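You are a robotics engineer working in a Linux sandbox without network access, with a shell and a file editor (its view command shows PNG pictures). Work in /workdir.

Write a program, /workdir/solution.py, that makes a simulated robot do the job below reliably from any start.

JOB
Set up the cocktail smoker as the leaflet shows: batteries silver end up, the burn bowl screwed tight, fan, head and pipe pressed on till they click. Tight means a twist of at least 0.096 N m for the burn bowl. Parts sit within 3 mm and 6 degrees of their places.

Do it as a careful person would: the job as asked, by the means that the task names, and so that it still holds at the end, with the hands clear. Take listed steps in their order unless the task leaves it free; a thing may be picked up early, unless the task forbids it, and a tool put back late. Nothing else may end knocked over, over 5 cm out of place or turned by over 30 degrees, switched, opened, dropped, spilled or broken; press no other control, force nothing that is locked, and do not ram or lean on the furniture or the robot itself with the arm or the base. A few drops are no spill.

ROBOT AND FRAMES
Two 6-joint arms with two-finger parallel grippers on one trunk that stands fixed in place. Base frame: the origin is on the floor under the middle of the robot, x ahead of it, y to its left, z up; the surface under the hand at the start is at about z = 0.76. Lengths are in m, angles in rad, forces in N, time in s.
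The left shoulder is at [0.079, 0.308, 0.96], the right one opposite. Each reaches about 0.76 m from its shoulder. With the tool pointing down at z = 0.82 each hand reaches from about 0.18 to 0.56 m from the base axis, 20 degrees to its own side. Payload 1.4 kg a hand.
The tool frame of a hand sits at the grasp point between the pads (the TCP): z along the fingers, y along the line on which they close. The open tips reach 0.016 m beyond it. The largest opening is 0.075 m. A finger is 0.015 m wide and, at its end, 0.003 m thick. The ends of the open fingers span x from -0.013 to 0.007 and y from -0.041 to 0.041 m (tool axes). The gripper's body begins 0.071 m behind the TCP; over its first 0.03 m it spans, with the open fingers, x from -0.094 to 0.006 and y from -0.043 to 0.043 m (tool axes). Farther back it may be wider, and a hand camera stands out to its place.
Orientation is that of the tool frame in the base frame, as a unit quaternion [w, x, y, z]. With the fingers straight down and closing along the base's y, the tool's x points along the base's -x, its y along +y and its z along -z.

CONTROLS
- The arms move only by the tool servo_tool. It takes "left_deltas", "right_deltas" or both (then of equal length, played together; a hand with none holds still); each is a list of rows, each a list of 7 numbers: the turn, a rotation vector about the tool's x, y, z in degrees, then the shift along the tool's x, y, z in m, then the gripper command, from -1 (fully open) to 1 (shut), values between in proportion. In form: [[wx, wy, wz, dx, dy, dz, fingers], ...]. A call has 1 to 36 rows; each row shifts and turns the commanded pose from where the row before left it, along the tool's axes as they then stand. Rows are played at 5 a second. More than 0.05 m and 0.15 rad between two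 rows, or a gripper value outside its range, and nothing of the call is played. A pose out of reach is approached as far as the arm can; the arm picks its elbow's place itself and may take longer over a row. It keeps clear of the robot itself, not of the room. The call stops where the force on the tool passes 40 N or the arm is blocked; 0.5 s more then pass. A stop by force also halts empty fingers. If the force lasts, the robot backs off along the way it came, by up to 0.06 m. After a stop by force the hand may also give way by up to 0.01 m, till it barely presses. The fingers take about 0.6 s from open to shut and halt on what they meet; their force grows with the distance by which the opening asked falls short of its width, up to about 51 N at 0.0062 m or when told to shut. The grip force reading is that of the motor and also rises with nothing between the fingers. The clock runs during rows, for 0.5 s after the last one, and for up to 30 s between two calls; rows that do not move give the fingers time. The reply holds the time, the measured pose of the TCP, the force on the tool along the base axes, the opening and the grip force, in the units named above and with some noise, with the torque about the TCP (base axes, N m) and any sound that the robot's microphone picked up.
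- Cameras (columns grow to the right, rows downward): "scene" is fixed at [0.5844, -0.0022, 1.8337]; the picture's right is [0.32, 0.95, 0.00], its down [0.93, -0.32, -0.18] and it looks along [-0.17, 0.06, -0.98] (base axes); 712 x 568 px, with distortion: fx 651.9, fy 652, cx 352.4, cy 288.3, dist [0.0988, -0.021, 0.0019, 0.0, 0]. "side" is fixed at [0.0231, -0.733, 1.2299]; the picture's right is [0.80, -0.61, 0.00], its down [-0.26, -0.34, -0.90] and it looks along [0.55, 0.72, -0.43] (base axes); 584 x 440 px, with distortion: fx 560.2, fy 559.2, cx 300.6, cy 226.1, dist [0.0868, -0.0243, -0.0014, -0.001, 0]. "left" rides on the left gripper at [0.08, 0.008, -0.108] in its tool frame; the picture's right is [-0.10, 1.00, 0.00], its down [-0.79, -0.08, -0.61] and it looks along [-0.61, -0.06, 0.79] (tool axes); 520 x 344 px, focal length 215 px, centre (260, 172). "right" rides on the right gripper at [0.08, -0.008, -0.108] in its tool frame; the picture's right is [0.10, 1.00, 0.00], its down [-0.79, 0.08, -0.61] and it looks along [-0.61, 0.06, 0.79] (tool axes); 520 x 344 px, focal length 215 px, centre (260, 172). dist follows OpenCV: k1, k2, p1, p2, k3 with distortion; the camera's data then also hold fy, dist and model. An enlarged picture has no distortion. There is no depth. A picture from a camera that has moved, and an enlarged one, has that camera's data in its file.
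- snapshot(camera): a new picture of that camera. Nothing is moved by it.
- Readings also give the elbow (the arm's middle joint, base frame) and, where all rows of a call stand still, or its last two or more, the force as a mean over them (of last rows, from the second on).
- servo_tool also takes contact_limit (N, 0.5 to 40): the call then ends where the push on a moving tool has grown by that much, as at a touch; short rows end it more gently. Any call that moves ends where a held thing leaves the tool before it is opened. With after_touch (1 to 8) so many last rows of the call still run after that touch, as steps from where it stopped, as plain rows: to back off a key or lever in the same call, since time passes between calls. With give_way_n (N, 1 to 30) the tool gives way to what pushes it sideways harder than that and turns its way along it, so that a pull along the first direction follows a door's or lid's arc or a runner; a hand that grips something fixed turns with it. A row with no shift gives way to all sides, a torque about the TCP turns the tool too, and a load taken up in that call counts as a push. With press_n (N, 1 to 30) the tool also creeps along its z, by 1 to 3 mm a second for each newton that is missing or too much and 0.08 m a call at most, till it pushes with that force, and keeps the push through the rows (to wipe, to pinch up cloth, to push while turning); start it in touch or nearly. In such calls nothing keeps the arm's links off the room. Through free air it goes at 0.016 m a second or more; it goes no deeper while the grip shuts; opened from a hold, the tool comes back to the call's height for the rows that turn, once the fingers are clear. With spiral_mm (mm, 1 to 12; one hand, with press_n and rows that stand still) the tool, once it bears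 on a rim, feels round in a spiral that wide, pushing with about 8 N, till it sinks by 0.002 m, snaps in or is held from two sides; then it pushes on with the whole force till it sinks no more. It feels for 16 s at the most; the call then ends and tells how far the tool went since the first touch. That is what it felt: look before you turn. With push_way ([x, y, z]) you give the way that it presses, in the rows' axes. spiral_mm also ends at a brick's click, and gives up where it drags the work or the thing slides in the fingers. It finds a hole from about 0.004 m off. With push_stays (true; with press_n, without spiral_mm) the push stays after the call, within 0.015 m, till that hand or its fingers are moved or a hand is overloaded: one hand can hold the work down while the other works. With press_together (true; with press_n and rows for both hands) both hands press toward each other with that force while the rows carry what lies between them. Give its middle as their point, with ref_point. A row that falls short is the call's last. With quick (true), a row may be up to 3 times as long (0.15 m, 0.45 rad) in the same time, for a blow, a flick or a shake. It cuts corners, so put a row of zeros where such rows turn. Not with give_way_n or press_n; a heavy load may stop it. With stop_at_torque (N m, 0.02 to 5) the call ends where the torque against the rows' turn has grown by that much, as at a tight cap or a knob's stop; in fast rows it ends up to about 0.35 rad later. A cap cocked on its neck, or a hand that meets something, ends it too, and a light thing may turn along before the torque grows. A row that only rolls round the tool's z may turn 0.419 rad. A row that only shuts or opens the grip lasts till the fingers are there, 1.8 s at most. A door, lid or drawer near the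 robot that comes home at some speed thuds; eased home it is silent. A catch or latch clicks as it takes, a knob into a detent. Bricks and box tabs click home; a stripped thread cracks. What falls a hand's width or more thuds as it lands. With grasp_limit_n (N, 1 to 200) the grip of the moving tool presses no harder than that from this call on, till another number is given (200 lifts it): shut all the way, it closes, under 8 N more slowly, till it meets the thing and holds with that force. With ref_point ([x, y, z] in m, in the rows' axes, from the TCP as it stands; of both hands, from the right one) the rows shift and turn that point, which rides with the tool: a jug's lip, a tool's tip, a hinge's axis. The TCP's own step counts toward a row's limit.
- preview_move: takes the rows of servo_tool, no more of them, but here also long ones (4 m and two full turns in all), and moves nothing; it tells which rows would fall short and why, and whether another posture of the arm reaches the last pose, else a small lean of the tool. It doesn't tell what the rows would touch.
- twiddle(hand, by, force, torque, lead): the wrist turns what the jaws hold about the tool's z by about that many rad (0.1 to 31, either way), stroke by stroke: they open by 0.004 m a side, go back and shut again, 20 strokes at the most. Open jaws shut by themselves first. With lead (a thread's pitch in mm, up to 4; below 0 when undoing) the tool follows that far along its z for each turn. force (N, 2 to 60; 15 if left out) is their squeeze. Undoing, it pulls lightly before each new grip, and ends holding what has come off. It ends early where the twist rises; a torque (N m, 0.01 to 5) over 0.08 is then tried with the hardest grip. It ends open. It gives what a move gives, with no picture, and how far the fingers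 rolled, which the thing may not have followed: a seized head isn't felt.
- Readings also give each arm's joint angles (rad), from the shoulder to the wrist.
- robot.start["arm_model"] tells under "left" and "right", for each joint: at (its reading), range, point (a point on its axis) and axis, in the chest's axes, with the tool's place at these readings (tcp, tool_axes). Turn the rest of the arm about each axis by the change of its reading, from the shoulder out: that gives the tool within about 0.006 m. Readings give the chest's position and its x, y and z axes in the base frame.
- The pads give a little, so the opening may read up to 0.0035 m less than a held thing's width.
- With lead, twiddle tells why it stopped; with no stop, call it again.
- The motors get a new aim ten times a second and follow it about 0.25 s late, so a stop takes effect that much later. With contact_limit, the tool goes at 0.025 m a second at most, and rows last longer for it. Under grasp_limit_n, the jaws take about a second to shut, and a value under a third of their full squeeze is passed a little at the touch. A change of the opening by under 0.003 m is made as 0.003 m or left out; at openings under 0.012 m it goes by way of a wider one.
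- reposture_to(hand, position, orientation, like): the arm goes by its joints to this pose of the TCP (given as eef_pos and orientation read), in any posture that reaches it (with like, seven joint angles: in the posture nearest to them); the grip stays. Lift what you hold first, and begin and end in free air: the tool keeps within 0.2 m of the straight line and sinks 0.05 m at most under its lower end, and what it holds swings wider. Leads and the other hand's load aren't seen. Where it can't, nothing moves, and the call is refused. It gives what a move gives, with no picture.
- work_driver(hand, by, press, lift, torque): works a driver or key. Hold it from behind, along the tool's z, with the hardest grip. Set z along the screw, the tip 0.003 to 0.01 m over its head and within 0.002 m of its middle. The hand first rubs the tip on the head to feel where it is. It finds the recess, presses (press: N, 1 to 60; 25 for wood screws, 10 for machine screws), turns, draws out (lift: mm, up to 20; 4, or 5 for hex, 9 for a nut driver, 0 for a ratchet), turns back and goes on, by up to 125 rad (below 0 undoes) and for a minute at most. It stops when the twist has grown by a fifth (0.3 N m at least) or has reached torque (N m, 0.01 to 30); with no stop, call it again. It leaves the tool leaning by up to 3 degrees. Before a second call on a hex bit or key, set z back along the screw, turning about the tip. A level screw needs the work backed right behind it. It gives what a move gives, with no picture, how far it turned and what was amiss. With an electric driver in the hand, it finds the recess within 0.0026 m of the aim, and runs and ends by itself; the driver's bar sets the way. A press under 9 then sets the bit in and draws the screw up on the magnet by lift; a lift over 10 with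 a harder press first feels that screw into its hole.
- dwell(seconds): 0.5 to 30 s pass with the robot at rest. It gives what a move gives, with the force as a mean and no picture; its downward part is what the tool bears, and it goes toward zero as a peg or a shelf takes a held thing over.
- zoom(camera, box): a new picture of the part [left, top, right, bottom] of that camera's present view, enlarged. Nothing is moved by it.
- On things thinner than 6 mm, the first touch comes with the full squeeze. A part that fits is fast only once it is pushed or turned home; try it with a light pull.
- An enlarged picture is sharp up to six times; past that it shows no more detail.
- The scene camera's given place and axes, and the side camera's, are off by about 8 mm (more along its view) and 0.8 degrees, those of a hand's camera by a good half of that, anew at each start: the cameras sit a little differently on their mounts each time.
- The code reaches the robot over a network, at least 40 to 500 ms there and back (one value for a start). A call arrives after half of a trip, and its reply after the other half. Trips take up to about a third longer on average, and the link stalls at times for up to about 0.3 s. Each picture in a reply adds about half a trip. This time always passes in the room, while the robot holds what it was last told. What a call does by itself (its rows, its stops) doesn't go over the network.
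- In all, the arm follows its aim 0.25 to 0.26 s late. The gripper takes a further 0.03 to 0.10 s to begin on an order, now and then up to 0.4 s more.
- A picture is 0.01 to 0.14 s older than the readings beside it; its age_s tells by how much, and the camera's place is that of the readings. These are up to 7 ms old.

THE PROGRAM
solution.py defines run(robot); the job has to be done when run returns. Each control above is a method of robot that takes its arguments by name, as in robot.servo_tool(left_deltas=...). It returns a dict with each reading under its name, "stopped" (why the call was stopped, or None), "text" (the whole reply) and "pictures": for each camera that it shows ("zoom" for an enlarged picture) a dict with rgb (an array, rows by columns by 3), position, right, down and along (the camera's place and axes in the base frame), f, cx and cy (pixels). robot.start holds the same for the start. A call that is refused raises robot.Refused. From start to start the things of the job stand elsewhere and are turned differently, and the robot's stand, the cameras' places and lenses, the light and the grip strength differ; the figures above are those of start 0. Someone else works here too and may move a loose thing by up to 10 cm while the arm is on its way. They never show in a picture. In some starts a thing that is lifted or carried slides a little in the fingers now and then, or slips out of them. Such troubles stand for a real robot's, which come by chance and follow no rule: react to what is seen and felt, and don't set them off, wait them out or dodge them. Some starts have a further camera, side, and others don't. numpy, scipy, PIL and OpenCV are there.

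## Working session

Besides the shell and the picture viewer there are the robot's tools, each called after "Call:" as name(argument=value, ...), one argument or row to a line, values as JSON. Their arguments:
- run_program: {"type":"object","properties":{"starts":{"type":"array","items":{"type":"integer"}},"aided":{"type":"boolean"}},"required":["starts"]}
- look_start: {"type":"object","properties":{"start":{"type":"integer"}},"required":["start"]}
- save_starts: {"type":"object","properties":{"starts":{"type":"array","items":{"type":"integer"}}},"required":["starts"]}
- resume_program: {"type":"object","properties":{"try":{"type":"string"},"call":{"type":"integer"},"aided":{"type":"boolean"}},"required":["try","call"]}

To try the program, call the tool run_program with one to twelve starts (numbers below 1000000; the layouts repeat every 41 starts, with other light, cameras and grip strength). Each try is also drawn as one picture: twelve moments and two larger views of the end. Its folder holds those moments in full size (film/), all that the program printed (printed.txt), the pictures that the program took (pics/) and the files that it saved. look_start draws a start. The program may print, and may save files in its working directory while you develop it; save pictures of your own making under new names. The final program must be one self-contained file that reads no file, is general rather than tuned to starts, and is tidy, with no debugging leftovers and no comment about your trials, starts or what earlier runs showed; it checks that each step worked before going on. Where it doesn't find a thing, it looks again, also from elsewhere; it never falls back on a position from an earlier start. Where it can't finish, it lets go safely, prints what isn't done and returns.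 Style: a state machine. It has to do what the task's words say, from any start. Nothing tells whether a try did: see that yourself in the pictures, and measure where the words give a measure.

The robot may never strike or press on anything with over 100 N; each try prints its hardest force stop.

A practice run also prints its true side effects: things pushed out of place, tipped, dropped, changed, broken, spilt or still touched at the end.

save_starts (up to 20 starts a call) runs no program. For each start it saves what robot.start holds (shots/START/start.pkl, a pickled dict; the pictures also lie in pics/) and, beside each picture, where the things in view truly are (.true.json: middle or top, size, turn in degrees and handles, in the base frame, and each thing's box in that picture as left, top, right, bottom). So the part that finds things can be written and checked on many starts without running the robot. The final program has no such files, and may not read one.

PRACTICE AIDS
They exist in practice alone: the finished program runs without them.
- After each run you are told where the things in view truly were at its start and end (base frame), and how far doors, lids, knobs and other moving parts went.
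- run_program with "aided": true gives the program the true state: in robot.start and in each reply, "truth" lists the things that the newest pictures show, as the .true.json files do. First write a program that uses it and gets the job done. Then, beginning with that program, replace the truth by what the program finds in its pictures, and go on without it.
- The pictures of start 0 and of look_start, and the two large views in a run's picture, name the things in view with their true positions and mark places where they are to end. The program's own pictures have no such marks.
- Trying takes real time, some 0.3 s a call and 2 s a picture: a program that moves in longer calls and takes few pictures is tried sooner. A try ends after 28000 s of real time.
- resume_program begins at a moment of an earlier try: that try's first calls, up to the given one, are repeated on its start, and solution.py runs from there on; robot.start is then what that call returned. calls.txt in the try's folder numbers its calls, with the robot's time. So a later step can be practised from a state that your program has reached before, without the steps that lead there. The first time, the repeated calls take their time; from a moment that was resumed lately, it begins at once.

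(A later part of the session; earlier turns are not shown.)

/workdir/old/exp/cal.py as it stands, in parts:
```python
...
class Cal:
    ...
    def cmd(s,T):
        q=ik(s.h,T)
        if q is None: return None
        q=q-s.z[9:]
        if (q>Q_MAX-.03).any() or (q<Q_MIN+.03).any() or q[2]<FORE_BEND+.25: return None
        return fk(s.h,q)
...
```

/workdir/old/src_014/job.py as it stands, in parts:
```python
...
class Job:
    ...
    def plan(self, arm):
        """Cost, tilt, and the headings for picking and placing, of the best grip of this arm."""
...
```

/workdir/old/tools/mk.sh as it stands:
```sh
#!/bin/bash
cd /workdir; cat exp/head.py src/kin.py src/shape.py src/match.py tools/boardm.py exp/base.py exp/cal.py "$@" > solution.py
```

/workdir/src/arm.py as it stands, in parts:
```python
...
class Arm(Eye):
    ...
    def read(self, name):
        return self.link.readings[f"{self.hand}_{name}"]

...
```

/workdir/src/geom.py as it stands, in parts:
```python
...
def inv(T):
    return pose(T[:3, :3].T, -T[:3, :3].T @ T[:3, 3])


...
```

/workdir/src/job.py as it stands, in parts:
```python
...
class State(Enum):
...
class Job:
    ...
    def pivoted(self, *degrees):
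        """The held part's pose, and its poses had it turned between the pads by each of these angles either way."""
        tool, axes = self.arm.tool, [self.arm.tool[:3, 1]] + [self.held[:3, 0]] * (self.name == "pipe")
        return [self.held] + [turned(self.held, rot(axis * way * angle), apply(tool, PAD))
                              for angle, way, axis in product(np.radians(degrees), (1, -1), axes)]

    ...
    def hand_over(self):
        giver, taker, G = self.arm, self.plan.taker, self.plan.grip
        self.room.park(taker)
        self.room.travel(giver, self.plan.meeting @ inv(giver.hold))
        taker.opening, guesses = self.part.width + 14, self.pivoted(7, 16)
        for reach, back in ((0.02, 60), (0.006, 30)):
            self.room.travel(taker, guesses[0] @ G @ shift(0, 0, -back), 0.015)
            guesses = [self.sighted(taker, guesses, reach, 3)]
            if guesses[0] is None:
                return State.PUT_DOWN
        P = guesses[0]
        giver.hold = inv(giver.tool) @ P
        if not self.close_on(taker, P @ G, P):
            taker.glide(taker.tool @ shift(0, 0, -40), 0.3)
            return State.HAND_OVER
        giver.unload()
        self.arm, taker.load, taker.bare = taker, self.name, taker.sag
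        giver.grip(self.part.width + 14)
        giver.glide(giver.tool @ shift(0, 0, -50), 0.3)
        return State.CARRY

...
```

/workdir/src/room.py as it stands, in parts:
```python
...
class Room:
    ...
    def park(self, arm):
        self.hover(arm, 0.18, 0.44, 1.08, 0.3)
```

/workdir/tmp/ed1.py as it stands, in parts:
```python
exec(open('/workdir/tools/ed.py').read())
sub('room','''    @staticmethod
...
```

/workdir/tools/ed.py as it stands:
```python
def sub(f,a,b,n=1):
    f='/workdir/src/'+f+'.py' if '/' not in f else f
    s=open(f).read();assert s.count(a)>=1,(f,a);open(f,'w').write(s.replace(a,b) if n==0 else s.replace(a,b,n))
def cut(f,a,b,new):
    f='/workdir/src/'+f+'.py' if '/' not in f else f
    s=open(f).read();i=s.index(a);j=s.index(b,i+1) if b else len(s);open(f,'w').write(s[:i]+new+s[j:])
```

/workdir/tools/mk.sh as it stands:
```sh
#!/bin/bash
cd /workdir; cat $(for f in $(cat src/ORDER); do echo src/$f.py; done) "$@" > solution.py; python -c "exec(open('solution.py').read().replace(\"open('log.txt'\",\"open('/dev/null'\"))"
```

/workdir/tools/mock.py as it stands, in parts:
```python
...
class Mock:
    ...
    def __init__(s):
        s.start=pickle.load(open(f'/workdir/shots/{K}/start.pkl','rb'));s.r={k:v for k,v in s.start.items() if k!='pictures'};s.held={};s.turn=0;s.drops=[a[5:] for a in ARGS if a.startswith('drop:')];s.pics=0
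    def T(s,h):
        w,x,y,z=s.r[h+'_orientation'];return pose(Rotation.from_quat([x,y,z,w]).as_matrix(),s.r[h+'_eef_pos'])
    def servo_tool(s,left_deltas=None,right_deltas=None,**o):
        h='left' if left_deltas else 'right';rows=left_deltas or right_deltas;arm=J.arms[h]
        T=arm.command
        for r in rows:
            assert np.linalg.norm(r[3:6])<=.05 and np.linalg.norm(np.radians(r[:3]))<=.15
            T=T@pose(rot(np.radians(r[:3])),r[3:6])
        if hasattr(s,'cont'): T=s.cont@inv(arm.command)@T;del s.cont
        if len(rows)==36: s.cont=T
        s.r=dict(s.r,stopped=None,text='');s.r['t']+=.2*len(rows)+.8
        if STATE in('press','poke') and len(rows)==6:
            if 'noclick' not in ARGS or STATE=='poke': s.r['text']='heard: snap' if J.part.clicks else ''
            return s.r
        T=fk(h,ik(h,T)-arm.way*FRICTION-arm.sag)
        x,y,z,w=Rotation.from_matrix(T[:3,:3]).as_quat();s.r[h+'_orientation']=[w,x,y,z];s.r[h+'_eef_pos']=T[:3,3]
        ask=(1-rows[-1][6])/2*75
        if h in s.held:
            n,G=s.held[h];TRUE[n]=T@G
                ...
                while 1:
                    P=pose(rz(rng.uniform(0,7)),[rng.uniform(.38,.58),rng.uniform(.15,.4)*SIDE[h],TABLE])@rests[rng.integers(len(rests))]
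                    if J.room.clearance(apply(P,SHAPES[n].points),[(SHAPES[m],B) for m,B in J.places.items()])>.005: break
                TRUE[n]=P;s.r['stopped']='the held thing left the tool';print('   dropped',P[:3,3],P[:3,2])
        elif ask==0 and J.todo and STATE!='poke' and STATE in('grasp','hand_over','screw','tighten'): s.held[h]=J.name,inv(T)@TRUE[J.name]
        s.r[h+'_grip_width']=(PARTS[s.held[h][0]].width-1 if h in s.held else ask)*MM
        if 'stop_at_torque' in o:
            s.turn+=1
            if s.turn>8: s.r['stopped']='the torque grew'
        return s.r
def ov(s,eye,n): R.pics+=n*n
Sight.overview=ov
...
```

```bash
cd /workdir && cat > tmp/e.py <<'EOF'
exec(open('tools/ed.py').read())
M='/workdir/tools/mock.py'
sub(M,"        T=arm.command\n","        T=s.cmd.get(h,s.T(h))\n")
sub(M,"""        if hasattr(s,'cont'): T=s.cont@inv(arm.command)@T;del s.cont
        if len(rows)==36: s.cont=T
""","        s.cmd[h]=T\n")
sub(M,"s.held={};","s.held={};s.cmd={};")
sub(M,"            if s.turn>8: s.r['stopped']='the torque grew'\n","            if s.turn>8: s.r['stopped']='the torque grew'\n        if s.r['stopped']: del s.cmd[h]\n")
sub('job','''            if guesses[0] is None:
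                return State.PUT_DOWN
''','''            if guesses[0] is None:
                return State.PUT_DOWN if again else State.HAND_OVER
''')
sub('job','''        for reach, back in ((0.02, 60), (0.006, 30)):
''','''        for reach, back in ((0.035, 45) if again else (0.02, 60), (0.006, 30)):
''')
sub('job','''        giver, taker, G = self.arm, self.plan.taker, self.plan.grip
        self.room.park(taker)
''','''        """Holds the part out, and has the other hand find it and take it."""
        giver, taker, G, again = self.arm, self.plan.taker, self.plan.grip, self.visits[State.HAND_OVER] % 2 == 0
        self.room.park(taker)
''')
sub('job','self.pivoted(7, 16)','self.pivoted(*(7, 16, 28, 40)[:4 if again else 2])')
EOF
python tmp/e.py; echo "ONLY=['head','dome','pipe']" > exp/only.py; python tools/mock.py 4 from:pipe; tools/mk.sh exp/dev.py exp/only.py
```

```text
pipe t=7 ('right', '12.1', '(34 25)', '(1 40)') ('(89 60)', '(12 49)'): approach grasp hand_over [ 0.4  -0.12  0.99] (69 45) 36 carry align insert press release check The smoker is set up.
finish 89.00000000000001 22 cpu 7.793963432312012
```

Call:
run_program(
  starts=[4,5],
)

```text
start 4: the program ran to its end; ended at 350 s after 251 calls; force stops 0; side effects: none; picture: runs/025_start4/film.png
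truly, at the start (base frame, m): battery middle [0.529, -0.101, 0.799], turned -87.0 degrees; battery middle [0.532, -0.153, 0.799], turned -87.0 degrees; oak pellet middle [0.535, -0.205, 0.789], turned -87.0 degrees; rocks glass middle [0.355, 0.265, 0.792], turned -88.0 degrees; ice ball middle [0.36, 0.401, 0.783], turned -88.0 degrees; smoke dome middle [0.55, 0.388, 0.825], turned -66.0 degrees; fan wheel middle [0.418, -0.115, 0.767], turned -49.0 degrees; smoker head middle [0.46, -0.233, 0.782], turned -87.0 degrees; burn bowl middle [0.408, -0.302, 0.773], turned -88.0 degrees; smoke pipe middle [0.622, -0.246, 0.815], turned 86.0 degrees; saucer middle [0.233, -0.778, 0.93], turned -179.0 degrees; smoker board middle [0.528, 0.08, 0.806], turned -89.0 degrees; ice mould middle [0.36, 0.401, 0.765], turned -88.0 degrees; hibiscus bottle middle [0.542, -0.648, 0.793], turned 4.0 degrees; top left island unit drawer middle [-0.008, -0.711, 0.783], slid to 0.0 (shut 0.0, open 0.475); leaflet middle [0.704, 0.082, 0.905], turned -88.0 degrees
truly, at the end (base frame, m): battery middle [0.529, -0.101, 0.799], turned -87.0 degrees; battery middle [0.532, -0.153, 0.799], turned -87.0 degrees; oak pellet middle [0.535, -0.205, 0.789], turned -87.0 degrees; rocks glass middle [0.355, 0.265, 0.792], turned -88.0 degrees; ice ball middle [0.36, 0.401, 0.783], turned -88.0 degrees; smoke dome middle [0.526, 0.143, 0.845], turned -83.0 degrees; fan wheel middle [0.418, -0.115, 0.767], turned -49.0 degrees; smoker head middle [0.53, -0.002, 0.857], turned -89.0 degrees; burn bowl middle [0.408, -0.302, 0.773], turned -88.0 degrees; smoke pipe middle [0.528, 0.082, 0.904], turned -88.0 degrees; ice mould middle [0.36, 0.401, 0.765], turned -88.0 degrees; saucer middle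 [0.233, -0.778, 0.93], turned -179.0 degrees; shot glass middle [0.049, -0.792, 0.95], turned -179.0 degrees; top left island unit drawer middle [-0.008, -0.711, 0.783], slid to 0.0 (shut 0.0, open 0.475)
truly, parts that move: top left island unit drawer slides from 0 (shut) to 475 (open) mm: 0 at the start, 0 to 0 on the way, 0 at the end
The smoker is set up.

start 5: the program ran to its end; ended at 348 s after 286 calls; force stops 0; side effects: none; picture: runs/025_start5/film.png
truly, at the start (base frame, m): battery middle [0.524, -0.221, 0.799], turned -99.0 degrees; battery middle [0.516, -0.272, 0.799], turned -99.0 degrees; oak pellet middle [0.507, -0.324, 0.789], turned -99.0 degrees; rocks glass middle [0.401, 0.184, 0.792], turned -62.0 degrees; ice ball middle [0.441, 0.339, 0.783], turned -70.0 degrees; smoke dome middle [0.562, 0.293, 0.825], turned -92.0 degrees; fan wheel middle [0.455, -0.2, 0.767], turned -95.0 degrees; smoker head middle [0.374, -0.285, 0.782], turned -107.0 degrees; burn bowl middle [0.39, -0.384, 0.773], turned -73.0 degrees; smoke pipe middle [0.683, -0.343, 0.815], turned 53.0 degrees; parts holder middle [0.516, -0.272, 0.774], turned -99.0 degrees; smoker board middle [0.519, 0.004, 0.806], turned -96.0 degrees; ice mould middle [0.441, 0.339, 0.765], turned -70.0 degrees; leaflet middle [0.686, -0.021, 0.905], turned -98.0 degrees; parts holder middle [0.683, -0.344, 0.791], turned -127.0 degrees
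truly, at the end (base frame, m): battery middle [0.524, -0.221, 0.799], turned -99.0 degrees; battery middle [0.516, -0.272, 0.799], turned -99.0 degrees; oak pellet middle [0.507, -0.324, 0.789], turned -99.0 degrees; rocks glass middle [0.401, 0.184, 0.792], turned -62.0 degrees; ice ball middle [0.441, 0.339, 0.783], turned -70.0 degrees; smoke dome middle [0.523, 0.066, 0.846], turned -118.0 degrees; fan wheel middle [0.455, -0.2, 0.767], turned -95.0 degrees; smoker head middle [0.511, -0.078, 0.858], turned -96.0 degrees; burn bowl middle [0.39, -0.384, 0.773], turned -73.0 degrees; smoke pipe middle [0.519, 0.006, 0.904], turned -94.0 degrees; saucer middle [0.123, -0.812, 0.93], turned 174.0 degrees; ice mould middle [0.441, 0.339, 0.765], turned -70.0 degrees
The smoker is set up.
```

```bash
cd /workdir; ls runs | tail -2; python tools/sum.py 025 026
```

```text
025_start4
025_start5
# 025_start5
  'first battery' t0 FIND@0 calibrate
  'head' t64 a@63 (right 4.0 (13 25) (25 25))  0.84 0.88 g c LOST@75 FIND@76 a@87 (right 4.1 (25 25) (15 25))  0.83 0.85 g c align x4 0.65/2(-0.2 0.0 12.4) i 0.63/2(0.2 0.4 3.8) p !['heard: snap'] r check 0.74/2(0.1 -0.1 -0.5)
  'dome' t168 a@156 (left 2.9 (1 30) (-25 30))  0.86 0.73 g c align unsettled x4 0.72/2(0.2 -0.1 14.7) i r check 0.73/2(0.7 -1.2 -0.3)
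  'pipe' t228 a@214 (right 13.5 (35 48) (-5 50)) (relay ([27.   -3.83 81.21]) (-105 26)) 0.52 0.50 g hand_over 0.95 0.84 c align MOVED[4.2 -1.3 3.5|2.3 1.0 -1.2] x3 0.69/2(-0.6 0.1 19.6) i p !['heard: snap'] r check 0.73/2(-0.5 -0.3 -4.5)
   t335 FINISH@284 B:Traceback (most recent call last):
  File "/workdir/tools/sum.py", line 4, in <module>
    d=glob.glob(f'/workdir/runs/{r}*')[0];print('#',d.split('/')[-1]);part=None;out=[];st='';n=0;last=''
      ~~~~~~~~~~~~~~~~~~~~~~~~~~~~~~~~^^^
IndexError: list index out of range
```

```bash
cd /workdir && wc -l src/*.py && python tools/sum.py 025_start4 && python tools/sum.py 025_start5
```

```text
  196 src/arm.py
   97 src/geom.py
   24 src/head.py
  533 src/job.py
   65 src/kin.py
  178 src/match.py
  158 src/plan.py
  110 src/room.py
  202 src/shape.py
  230 src/sight.py
  242 src/things.py
 2035 total
# 025_start4
  'first battery' t0 FIND@0 calibrate
  'head' t76 a@63 (right 5.0 (23 35) (20 35))  0.83 0.87 g c align x3 0.68/2(-0.1 -0.5 13.6) i p !['heard: snap'] r check 0.76/2(0.1 0.0 -0.4)
  'dome' t144 a@116 (left 2.9 (-1 30) (-20 30))  0.78 0.76 g c align x4 0.74/2(-0.4 -0.9 13.8) i r check 0.75/2(-0.8 -0.6 -0.4)
  'pipe' t209 a@171 (right 11.7 (34 25) (0 40)) (relay ([27.   -3.21 81.83]) (12 49)) 0.81 0.85 g hand_over 0.73 0.75 c align x4 0.69/2(-0.9 0.1 21.7) i p !['heard: snap'] r check 0.72/2(-0.4 0.9 -4.6)
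   t335 FINISH@249 B:
# 025_start5
  'first battery' t0 FIND@0 calibrate
  'head' t64 a@63 (right 4.0 (13 25) (25 25))  0.84 0.88 g c LOST@75 FIND@76 a@87 (right 4.1 (25 25) (15 25))  0.83 0.85 g c align x4 0.65/2(-0.2 0.0 12.4) i 0.63/2(0.2 0.4 3.8) p !['heard: snap'] r check 0.74/2(0.1 -0.1 -0.5)
  'dome' t168 a@156 (left 2.9 (1 30) (-25 30))  0.86 0.73 g c align unsettled x4 0.72/2(0.2 -0.1 14.7) i r check 0.73/2(0.7 -1.2 -0.3)
  'pipe' t228 a@214 (right 13.5 (35 48) (-5 50)) (relay ([27.   -3.83 81.21]) (-105 26)) 0.52 0.50 g hand_over 0.95 0.84 c align MOVED[4.2 -1.3 3.5|2.3 1.0 -1.2] x3 0.69/2(-0.6 0.1 19.6) i p !['heard: snap'] r check 0.73/2(-0.5 -0.3 -4.5)
   t335 FINISH@284 B:
```

```bash
cd /workdir && cat src/job.py
```

```text
# ---------------------------------------------------------------- the job

TWIST = 0.16    # N m at which the bowl counts as tight, with room over the 0.096 that is asked for
HARDEST = 34    # N, short of the force that stops the arm


class State(Enum):
    CHOOSE = auto()
    FIND = auto()
    CALIBRATE = auto()
    APPROACH = auto()
    GRASP = auto()
    HAND_OVER = auto()
    CARRY = auto()
    ALIGN = auto()
    INSERT = auto()
    PRESS = auto()
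    THREAD = auto()
    SCREW = auto()
    TIGHTEN = auto()
    RECENTRE = auto()
    RELEASE = auto()
    CHECK = auto()
    POKE = auto()
    LOST = auto()
    BACK_OFF = auto()
    PUT_DOWN = auto()
    GIVE_UP = auto()
    FINISH = auto()
    DONE = auto()


class Job:
    """The state machine. Each state is the method of its name, which returns the next state."""

    def __init__(self, robot):
        self.link = Link(robot)
        self.arms = {hand: Arm(self.link, hand) for hand in SIDE}
        self.room = Room(self.arms)
        self.sight = Sight(self.link, self.room)
        self.places = self.room.places
        self.todo, self.untouched = list(PARTS), {"board", *PARTS}
        self.arm, self.plan, self.arc, self.twists, self.calibrated = self.arms["right"], Plan(), (0, 0), 0, False
        self.visits, self.failed, self.misses, self.clicked = Counter(), [], [], False

    def run(self, state=State.CHOOSE):
        while state is not State.DONE:
            self.visits[state] += 1
            if self.visits[state] > (40 if state in (State.SCREW, State.CHOOSE) else 12):
                state = State.GIVE_UP
            elif self.arm.load and self.arm.width < self.part.width / 2 and state is not State.FINISH:
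                state = State.LOST
            try:
                state = getattr(self, state.name.lower())()
            except Slipped:
                state = State.LOST
            except (Blocked, self.link.robot.Refused):
                state = State.BACK_OFF

    # ------------------------------------------------------------ what is known of the part in hand

    @property
    def name(self):
        return self.todo[0]

    @property
    def part(self):
        return PARTS[self.name]

    @property
    def shape(self):
        return SHAPES[self.name]

    @property
    def other(self):
        return next(arm for arm in self.arms.values() if arm is not self.arm)

    @property
    def goal(self):
        return self.places[self.part.base] @ shift(*self.part.seat)

    @property
    def held(self):
        return self.arm.tool @ self.arm.hold

    @property
    def height(self):
        """How far the held part is over its seat, in millimetres."""
        return (self.held[2, 3] - self.goal[2, 3]) / MM

    @property
    def missing(self):
        return [name for name in SEARCHES if name in ("board", *self.todo) and name not in (*self.places, self.arm.load)]

    def layouts(self, name):
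        """The ways in which a thing may stand or lie, each with the poses of all that goes with it."""
        if name not in self.untouched:
            return [{name: rest} for rest in (UPRIGHT, *TUMBLED.get(name, ()))]
        for holder, seats in HOLDERS.items():
            if name in seats:
                return [{holder: UPRIGHT, **{rider: at for rider, at in seats.items() if rider in self.untouched}}]
        return [{name: UPRIGHT}]

    def set_board(self, B):
        """Takes the board, with all that is on it, to stand at B."""
        self.places["board"] = pose(rz(yaw_of(B)), [*B[:2, 3], TABLE])
        self.places.setdefault("leaflet", self.places["board"])
        for name, part in PARTS.items():
            if name not in self.todo:
                self.places[name] = self.places[part.base] @ shift(*part.seat) @ shift(0, 0, -part.fall)

    def follow_board(self):
        """Takes the board's place from the working hand's camera, else from the other. Tells whether either sees it."""
        for arm in (self.arm, self.other):
            if self.sight.board_for(arm) is not None:
                self.set_board(self.sight.board_for(arm))
                return True
        return False

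    def tool_for(self, P):
        """Tool pose that puts the held part at P; a round part may be turned in any way."""
        if not self.part.keyed:
            R = self.plan.put[:3, :3] @ self.arm.hold[:3, :3]
            P = pose(R if self.name == "ice" else rot(np.cross(R[:, 2], P[:3, 2])) @ R, P[:3, 3])
        return P @ inv(self.arm.hold)

    def rise(self, T, P):
        """How far the tool at T has to draw back for its tips to pass over the part at P."""
        return apply(P, self.shape.points)[:, 2].max() - apply(T, TIP)[2] + 0.012

    def pivoted(self, *degrees):
        """The held part's pose, and its poses had it turned between the pads by each of these angles either way."""
        tool, axes = self.arm.tool, [self.arm.tool[:3, 1]] + [self.held[:3, 0]] * (self.name == "pipe")
        return [self.held] + [turned(self.held, rot(axis * way * angle), apply(tool, PAD))
                              for angle, way, axis in product(np.radians(degrees), (1, -1), axes)]

    def sighted(self, arm, guesses, reach, slack):
        """Where this hand's camera has the part, or None."""
        view = self.sight.look(arm, apply(guesses[0], self.shape.points), reach)
        fit = self.sight.locate([view], self.name, guesses, reach, slack)
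        return fit.pose if fit.support > 0.45 else None

    def measure(self, guesses, reach):
        """Where both hands' cameras have the part with respect to the board, or None."""
        fit = self.sight.locate(self.sight.views_of(self.name, guesses[0], reach), self.name, guesses, reach, 2)
        return fit.pose if fit.support > 0.42 else None

    def offset(self):
        """Where the held part's foot is, in millimetres from its seat."""
        P = self.measure([self.held], 0.004)
        return (inv(self.goal) @ (self.held if P is None else P))[:3, 3] / MM

    # ------------------------------------------------------------ moves that several states make

    def close_on(self, arm, T, P):
        """Brings the open fingers to the tool pose T and shuts them on the part at P. Tells whether they hold it."""
        arm.glide(backed(T, 0.004), 0.3)
        arm.settle(backed(T, 0.004), PAD, 1.5 * MM)
        arm.glide(T, 0.1)
        if gap(arm.tool, T)[0] > 0.0045:
            return False
        arm.hold = inv(arm.tool) @ P
        arm.grip(0, self.part.squeeze)
        if -4 < arm.width - self.part.width < 2:
            return True
        arm.grip(self.part.width + 14)
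        return False

    def let_go(self, P, by):
        """Opens the fingers by so many millimetres and draws them up off the part, which stays at P."""
        arm, self.places[self.name] = self.arm, P
        arm.unload()
        arm.grip(self.part.width + by)
        if arm.width < arm.opening - 1.5:
            arm.grip(arm.width - 3)
        arm.glide(backed(arm.tool, self.rise(arm.tool, P)), 0.25)

    def bear_down(self, T, point, most):
        """Presses ever harder with a point of the tool, over the pose T, until the part is home."""
        arm, force = self.arm, 0

        def level():
            return moved(T, (arm.tool[2, 3] - T[2, 3]) * UP)

        while force < most and arm.lean(level(), point, np.minimum(force + np.array([1, 2, 3, 4, 4, 4]), most)):
            force = min(force + 4, most)
            if "snap" in arm.heard if self.part.clicks else force > 4 and arm.tool[2, 3] - T[2, 3] < -0.1 * force * MM:
                break
        self.clicked |= "snap" in arm.heard
        arm.lean(level(), point, np.linspace(0.8 * force, 0, int(force) // 4 + 2))
        arm.glide(moved(level(), 0.002 * UP), 0.1)

    def round_bowl(self, start, end, height=0.5):
        """Joint angles that swing the hand round the bowl's axis from one angle to another."""
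        T, angles = self.tool_for(self.goal @ shift(0, 0, height)), np.linspace(start, end, int(abs(end - start) / 0.08) + 2)
        return [ik(self.arm.hand, turned(T, rz(angle), self.goal[:3, 3])) for angle in angles]

    def regrip(self, angle, squeeze):
        """Opens the fingers, swings them round the bowl and shuts them again. Tells whether they hold it."""
        arm = self.arm
        arm.grip(self.part.width + 10)
        path = self.round_bowl(yaw_of(arm.tool @ inv(self.tool_for(self.goal))), angle)
        if gap(arm.tool, fk(arm.hand, path[0]))[0] > 0.008:
            return False
        arm.follow([arm.joints, *path], 1.3)
        arm.grip(0, squeeze)
        return abs(arm.width - self.part.width) < 2.5

    # ------------------------------------------------------------ states

    def choose(self):
        if not self.todo:
            return State.FINISH
        if "board" in self.missing or self.calibrated and self.name in self.missing:
            return State.FIND
        if not self.calibrated:
            return State.CALIBRATE
        if self.arm.load:
            return State.CARRY if self.plan.taker in (None, self.arm) else State.HAND_OVER
        return State.APPROACH

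    def find(self):
        """Looks for all that is missing, from one place after another."""
        shunned = [p for p, q in combinations(self.misses, 2) if np.linalg.norm(p - q) < 0.02]
        for view in self.sight.overviews(self.arm):
            for name in self.missing:
                if name in self.missing:
                    found = self.sight.survey(view, self.layouts(name), shunned)
                    self.places.update(found)
                    if "board" in found:
                        self.set_board(found["board"])
            if not self.missing or not self.calibrated and "board" in self.places:
                return State.CHOOSE
        hopeless = {"board", self.name} & set(self.missing) and not self.misses
        self.misses = []
        return State.GIVE_UP if hopeless else State.CHOOSE

    def calibrate(self):
        for arm in self.arms.values():
            if not self.sight.calibrate(arm):
                self.places.clear()
                return State.CHOOSE
            self.room.park(arm)
        self.calibrated = True
        return State.FIND if self.missing else State.CHOOSE

    def approach(self):
        """Plans the grips, and finds the part exactly on the way down to it."""
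        self.plan = Planner(self.room, self.name, self.goal, self.failed).best()
        P, pick = self.places[self.name], self.plan.pick
        if self.plan.cost == np.inf:
            return State.LOST
        self.arm = arm = self.plan.arm
        if gap(self.other.tool, pick)[0] < 0.25:
            self.room.park(self.other)
        arm.opening, turns = min(self.part.width + 18, OPEN), self.part.keyed or abs(P[2, 2]) < 0.7
        self.room.travel(arm, backed(pick, self.rise(pick, P) + 0.025))
        for reach in (0.02, 0.005):
            middle = apply(P, self.shape.middle)
            guesses = [turned(P, rz(a), middle) for a in ((0, np.pi) if turns and reach > 0.01 else (0,))]
            seen = self.sighted(arm, guesses, reach, 0.7 if self.name in self.untouched else 4)
            if seen is None:
                self.failed.append(pick)
                return State.LOST
            yaw, slide = yaw_of(seen @ inv(P)), apply(seen, self.shape.middle) - middle
            self.places[self.name] = P = moved(turned(P, rz(yaw), middle), slide)
            if abs(yaw) > 1:
                return State.APPROACH
            pick = moved(turned(pick, rz(yaw * turns), middle), slide)
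            if reach > 0.01:
                arm.glide(backed(pick, self.rise(pick, P)), 0.5)
        self.plan = self.plan._replace(pick=pick)
        return State.GRASP

    def grasp(self):
        arm, P = self.arm, self.places[self.name]
        self.untouched.discard(self.name)
        if not self.close_on(arm, self.plan.pick, P):
            self.failed.append(self.plan.pick)
            arm.glide(backed(arm.tool, self.rise(arm.tool, P)), 0.3)
            return State.APPROACH
        arm.load, arm.bare = self.name, arm.sag
        del self.places[self.name]
        T = moved(arm.tool, 0.03 * UP)
        arm.glide(T, 0.25)
        arm.weigh(T)
        return State.CHOOSE

    def hand_over(self):
        """Holds the part out, and has the other hand find it and take it."""
        giver, taker, G, again = self.arm, self.plan.taker, self.plan.grip, self.visits[State.HAND_OVER] % 2 == 0
        self.room.park(taker)
        self.room.travel(giver, self.plan.meeting @ inv(giver.hold))
        taker.opening, guesses = self.part.width + 14, self.pivoted(*(7, 16, 28, 40)[:4 if again else 2])
        for reach, back in ((0.035, 45) if again else (0.02, 60), (0.006, 30)):
            self.room.travel(taker, guesses[0] @ G @ shift(0, 0, -back), 0.015)
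            guesses = [self.sighted(taker, guesses, reach, 3)]
            if guesses[0] is None:
                return State.PUT_DOWN if again else State.HAND_OVER
        P = guesses[0]
        giver.hold = inv(giver.tool) @ P
        if not self.close_on(taker, P @ G, P):
            taker.glide(taker.tool @ shift(0, 0, -40), 0.3)
            return State.HAND_OVER
        giver.unload()
        self.arm, taker.load, taker.bare = taker, self.name, taker.sag
        giver.grip(self.part.width + 14)
        giver.glide(giver.tool @ shift(0, 0, -50), 0.3)
        return State.CARRY

    def carry(self):
        """Puts the free hand where its camera sees the part's place from the side, and brings the part over it."""
        watcher, part = self.other, self.part
        tools = [self.tool_for(self.goal @ shift(0, 0, height)) for height in (part.sink + part.over, part.sink / 2)]
        T = self.sight.post(watcher, self.arm, tools, 0.15 if self.visits[State.CARRY] == 1 else -1)
        if T is None:
            self.room.park(watcher)
        elif gap(watcher.tool, T)[0] > 0.001 or watcher.opening < OPEN:
            watcher.opening = OPEN
            self.room.travel(watcher, T)
        self.room.travel(self.arm, tools[0])
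        self.sight.boards.clear()
        return State.ALIGN

    def align(self):
        """Measures the held part against the board, and corrects until it hangs just over its entry."""
        arm, was = self.arm, self.places["board"]
        if not self.follow_board():
            del self.places["board"]
            return State.FIND
        if gap(was, self.places["board"])[0] > 0.02:
            return State.CARRY
        entry = self.goal @ shift(0, 0, self.part.sink + 7)
        for turn in range(5):
            P = self.measure([self.held], 0.005) if turn else None
            P = self.measure(self.pivoted(7), 0.01) if P is None else P
            if P is None:
                return State.CARRY if self.visits[State.CARRY] % 2 else State.PUT_DOWN
            arm.hold = inv(arm.tool) @ P
            T = self.tool_for(entry)
            if arm.slack(ik(arm.hand, T)) < 0.05:
                return State.PUT_DOWN
            near = np.linalg.norm((P - entry)[:2, 3]) < (0.25 + 0.14 * self.part.play + 0.2 * turn) * MM
            if turn and near and gap(arm.tool, T)[1] < 0.01 * self.part.play:
                break
            if gap(arm.tool, T)[0] > 0.005:
                arm.glide(T, 0.3)
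            if not arm.settle(T, arm.hold[:3, 3], 0.8 * MM):
                arm.glide(moved(T, 0.012 * UP), 0.3)
        return State.INSERT

    def insert(self):
        """Lowers the part until it bears lightly, and lifts it again if it has met the entry's edge."""
        arm, part = self.arm, self.part
        arm.heard = ""
        arm.lower((self.height - max(part.sink - 6.5, 0)) * MM, 0.012, 0 if part.fall else 2)
        self.sight.boards.clear()
        if self.name == "bowl":
            return State.THREAD
        if part.sink and self.height > max(part.sink - 2.5, 3):
            off = self.offset()
            if off[2] > part.sink - 2 and np.hypot(*off[:2]) > 0.4 * self.visits[State.INSERT]:
                arm.glide(moved(arm.tool, 0.012 * UP), 0.2)
                return State.ALIGN
        if part.sink > 6.5:
            arm.glide(self.tool_for(self.goal), 0.12)
        return State.PRESS if part.push else State.RELEASE

    def press(self):
        self.bear_down(self.tool_for(self.goal), PAD, self.part.push)
        return State.RELEASE

    def thread(self):
        """Turns the bowl, bearing down lightly, so that its thread catches."""
        arm, gauge = self.arm, self.room.gauge(self.arm, self.part.width + 10)

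        def free(angle):
            q = self.round_bowl(angle, angle)[0]
            return arm.slack(q) > 0.12 and gauge(fk(arm.hand, q)) > 0.003

        self.arc = [[0.2 * way, *takewhile(free, way * np.arange(0.3, 0.95, 0.1))][-1] for way in (1, -1)]
        arm.follow([arm.joints, *self.round_bowl(-0.1, self.arc[1], 5)], 0.6, force=2)
        if self.offset()[2] > 6.5:
            arm.follow(self.round_bowl(self.arc[1], 0, 8), 0.8)
            arm.glide(moved(arm.tool, 0.012 * UP), 0.2)
            return State.ALIGN
        self.places[self.name] = self.goal
        arm.unload()
        return State.SCREW

    def screw(self):
        """One long stroke, with a grip so light that it slips before the thread can strip."""
        if not self.regrip(self.arc[0], 18):
            return State.RECENTRE
        return State.SCREW if self.arm.follow(self.round_bowl(*self.arc), 1.1, stop_at_torque=0.1) else State.TIGHTEN

    def tighten(self):
        """One short, firmer stroke. The bowl is tight once three in a row have met the twist."""
        angle = min(self.arc[0], 0.3)
        if not self.regrip(angle, 26):
            return State.RECENTRE
        self.arm.follow(self.round_bowl(angle, angle - 0.5), 0.8, stop_at_torque=TWIST)
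        self.twists = self.twists + 1 if "torque" in (self.link.readings["stopped"] or "") else 0
        return (State.SCREW, State.TIGHTEN, State.TIGHTEN, State.RELEASE)[self.twists]

    def recentre(self):
        """Lifts the open fingers off the bowl and sets them round it anew."""
        arm, self.twists = self.arm, 0
        arm.grip(self.part.width + 18)
        arm.glide(moved(arm.tool, 0.025 * UP), 0.3)
        arm.glide(moved(self.tool_for(self.goal), 0.03 * UP), 0.6)
        self.follow_board()
        arm.glide(self.tool_for(self.goal), 0.3)
        return State.SCREW

    def release(self):
        self.let_go(self.goal, 4 if self.part.fall else 8)
        return State.CHECK

    def check(self):
        """Measures the part in its place. If it stands proud it is pressed again; if it is askew it is set anew."""
        part = self.part
        self.arm.grip(OPEN)
        self.sight.boards.clear()
        seat = self.goal @ shift(0, 0, -part.fall)
        P = self.measure([seat], 0.008)
        if P is None:
            askew = [seat @ shift(0, 0, part.sink) @ pose(rot(0.3 * axis)) for axis in (0 * UP, *circle(1, 6)[0])]
            P = seat if self.clicked else self.measure(askew, 0.02)
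        if P is None:
            return State.LOST
        x, y, z = (inv(seat) @ P)[:3, 3] / MM
        askew = np.hypot(x, y) > part.play or P[2, 2] < np.cos(0.09) and self.name != "ice"
        if self.name == "bowl":
            if z > part.play:
                return State.RECENTRE
        elif not self.clicked and (askew or z > (part.sink + 0.5 if part.crown else part.play)):
            self.places[self.name] = P
            return State.APPROACH
        elif part.crown and (z > part.play or part.clicks and not self.clicked and self.visits[State.POKE] < 3):
            return State.POKE
        self.places[self.todo.pop(0)] = seat
        self.visits, self.failed, self.misses, self.clicked = Counter(), [], [], False
        return State.CHOOSE

    def poke(self):
        """Presses the part home with the tips of the shut fingers."""
        arm, part = self.arm, self.part
        self.follow_board()
        self.places[self.name] = self.goal
        crown = apply(self.goal, np.array(part.crown) * MM)
        tilts = np.radians(np.arange(10, 56, 5))
        tools = np.array([pose(tool_axes(bearing(arm.hand, crown), tilt), crown) @ pose(p=-TIP) for tilt in tilts])
        T = tools[(strain(arm, tools, 0.02) + 5 * tilts).argmin()]
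        arm.opening, arm.heard = 0.0, ""
        self.room.travel(arm, moved(T, 0.03 * UP), 0.01)
        arm.glide(moved(T, 0.01 * UP), 0.3)
        arm.settle(moved(T, 0.01 * UP), TIP, MM)
        arm.lower(0.008, 0.012, 2)
        self.bear_down(T, TIP, HARDEST if part.push > 10 else 10)
        arm.glide(moved(arm.tool, 0.03 * UP), 0.3)
        return State.CHECK

    def lost(self):
        """The part isn't where it was thought to be, or has left the fingers."""
        arm, layout = self.arm, self.layouts(self.name)[0]
        if arm.load:
            arm.unload()
            arm.glide(moved(arm.tool, 0.03 * UP), 0.5)
        if self.name in self.places:
            self.misses.append(apply(self.places[self.name], self.shape.middle))
        if len(self.misses) > 1:
            self.untouched.discard(self.name)
        for name in layout if self.name in self.untouched else [self.name]:
            self.places.pop(name, None)
        return State.FIND

    def back_off(self):
        """An arm was stopped on its way, so the things on the table are looked for anew, and other grips are tried."""
        for arm in self.arms.values():
            arm.glide(moved(arm.tool, 0.03 * UP + 0.03 * unit(shoulder(arm.hand) - arm.tool[:3, 3])), 0.4)
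        if self.arm.load and self.visits[State.BACK_OFF] % 2 == 0:
            return State.PUT_DOWN
        if self.plan.arm:
            self.failed.append(self.plan.pick)
        for name in self.untouched & set(self.todo):
            for member in self.layouts(name)[0]:
                self.places.pop(member, None)
        return State.FIND

    def put_down(self):
        """Sets the held part on a free spot of the table, from where it can be gripped afresh."""
        self.room.park(self.other)
        arm, bodies, width = self.arm, self.room.bodies(self.arm).values(), round(self.part.width + 10)
        rests = [UPRIGHT] * (self.name != "pipe") + TUMBLED.get(self.name, [])
        radius = np.linalg.norm(self.shape.box[1, :2])
        spots, rim = corners(np.arange(0.36 + radius, 0.6, 0.03), np.arange(-0.36, 0.37, 0.04), [TABLE]), circle(radius, 12)[0]
        rooms = [min(self.room.clearance(np.vstack([rim, rim / 2]) + spot + 0.008 * UP, bodies), 0.045)
                 - 0.05 * np.linalg.norm(spot - arm.tool[:3, 3]) for spot in spots]
        spots = spots[np.argsort(rooms)[::-self.visits[State.PUT_DOWN]][:8]]
        places = np.array([pose(rz(yaw), spot) @ rest for spot, yaw, rest in product(spots, HEADINGS, rests)])
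        drops = np.maximum(0.006 - headroom(hand_skin(width), places @ inv(arm.hold)), 0)
        tools = moved(places @ inv(arm.hold), drops[:, None] * UP)
        costs = strain(arm, tools, 0.03, self.room.gauge(arm, width)) + 300 * drops - 5 * places[:, 2, 2]
        best = costs.argmin()
        if costs[best] == np.inf:
            raise Blocked
        self.room.travel(arm, moved(tools[best], 0.02 * UP))
        arm.lower(arm.tool[2, 3] - tools[best, 2, 3], 0.02, 2)
        self.let_go(places[best], 10)
        return State.CHOOSE

    def give_up(self):
        if self.arm.load:
            with suppress(Slipped, Blocked, self.link.robot.Refused):
                self.put_down()
        return State.FINISH

    def finish(self):
        for arm in (self.arm, self.other):
            with suppress(Slipped, Blocked, self.link.robot.Refused):
                if not arm.load and arm.opening == 0:
                    arm.grip(arm.width + 10)
                    arm.glide(backed(arm.tool, 0.03), 0.3)
                self.room.park(arm)
        print("Not done: " + ", ".join(self.todo) if self.todo else "The smoker is set up.")
        return State.DONE


def run(robot):
    Job(robot).run()
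```

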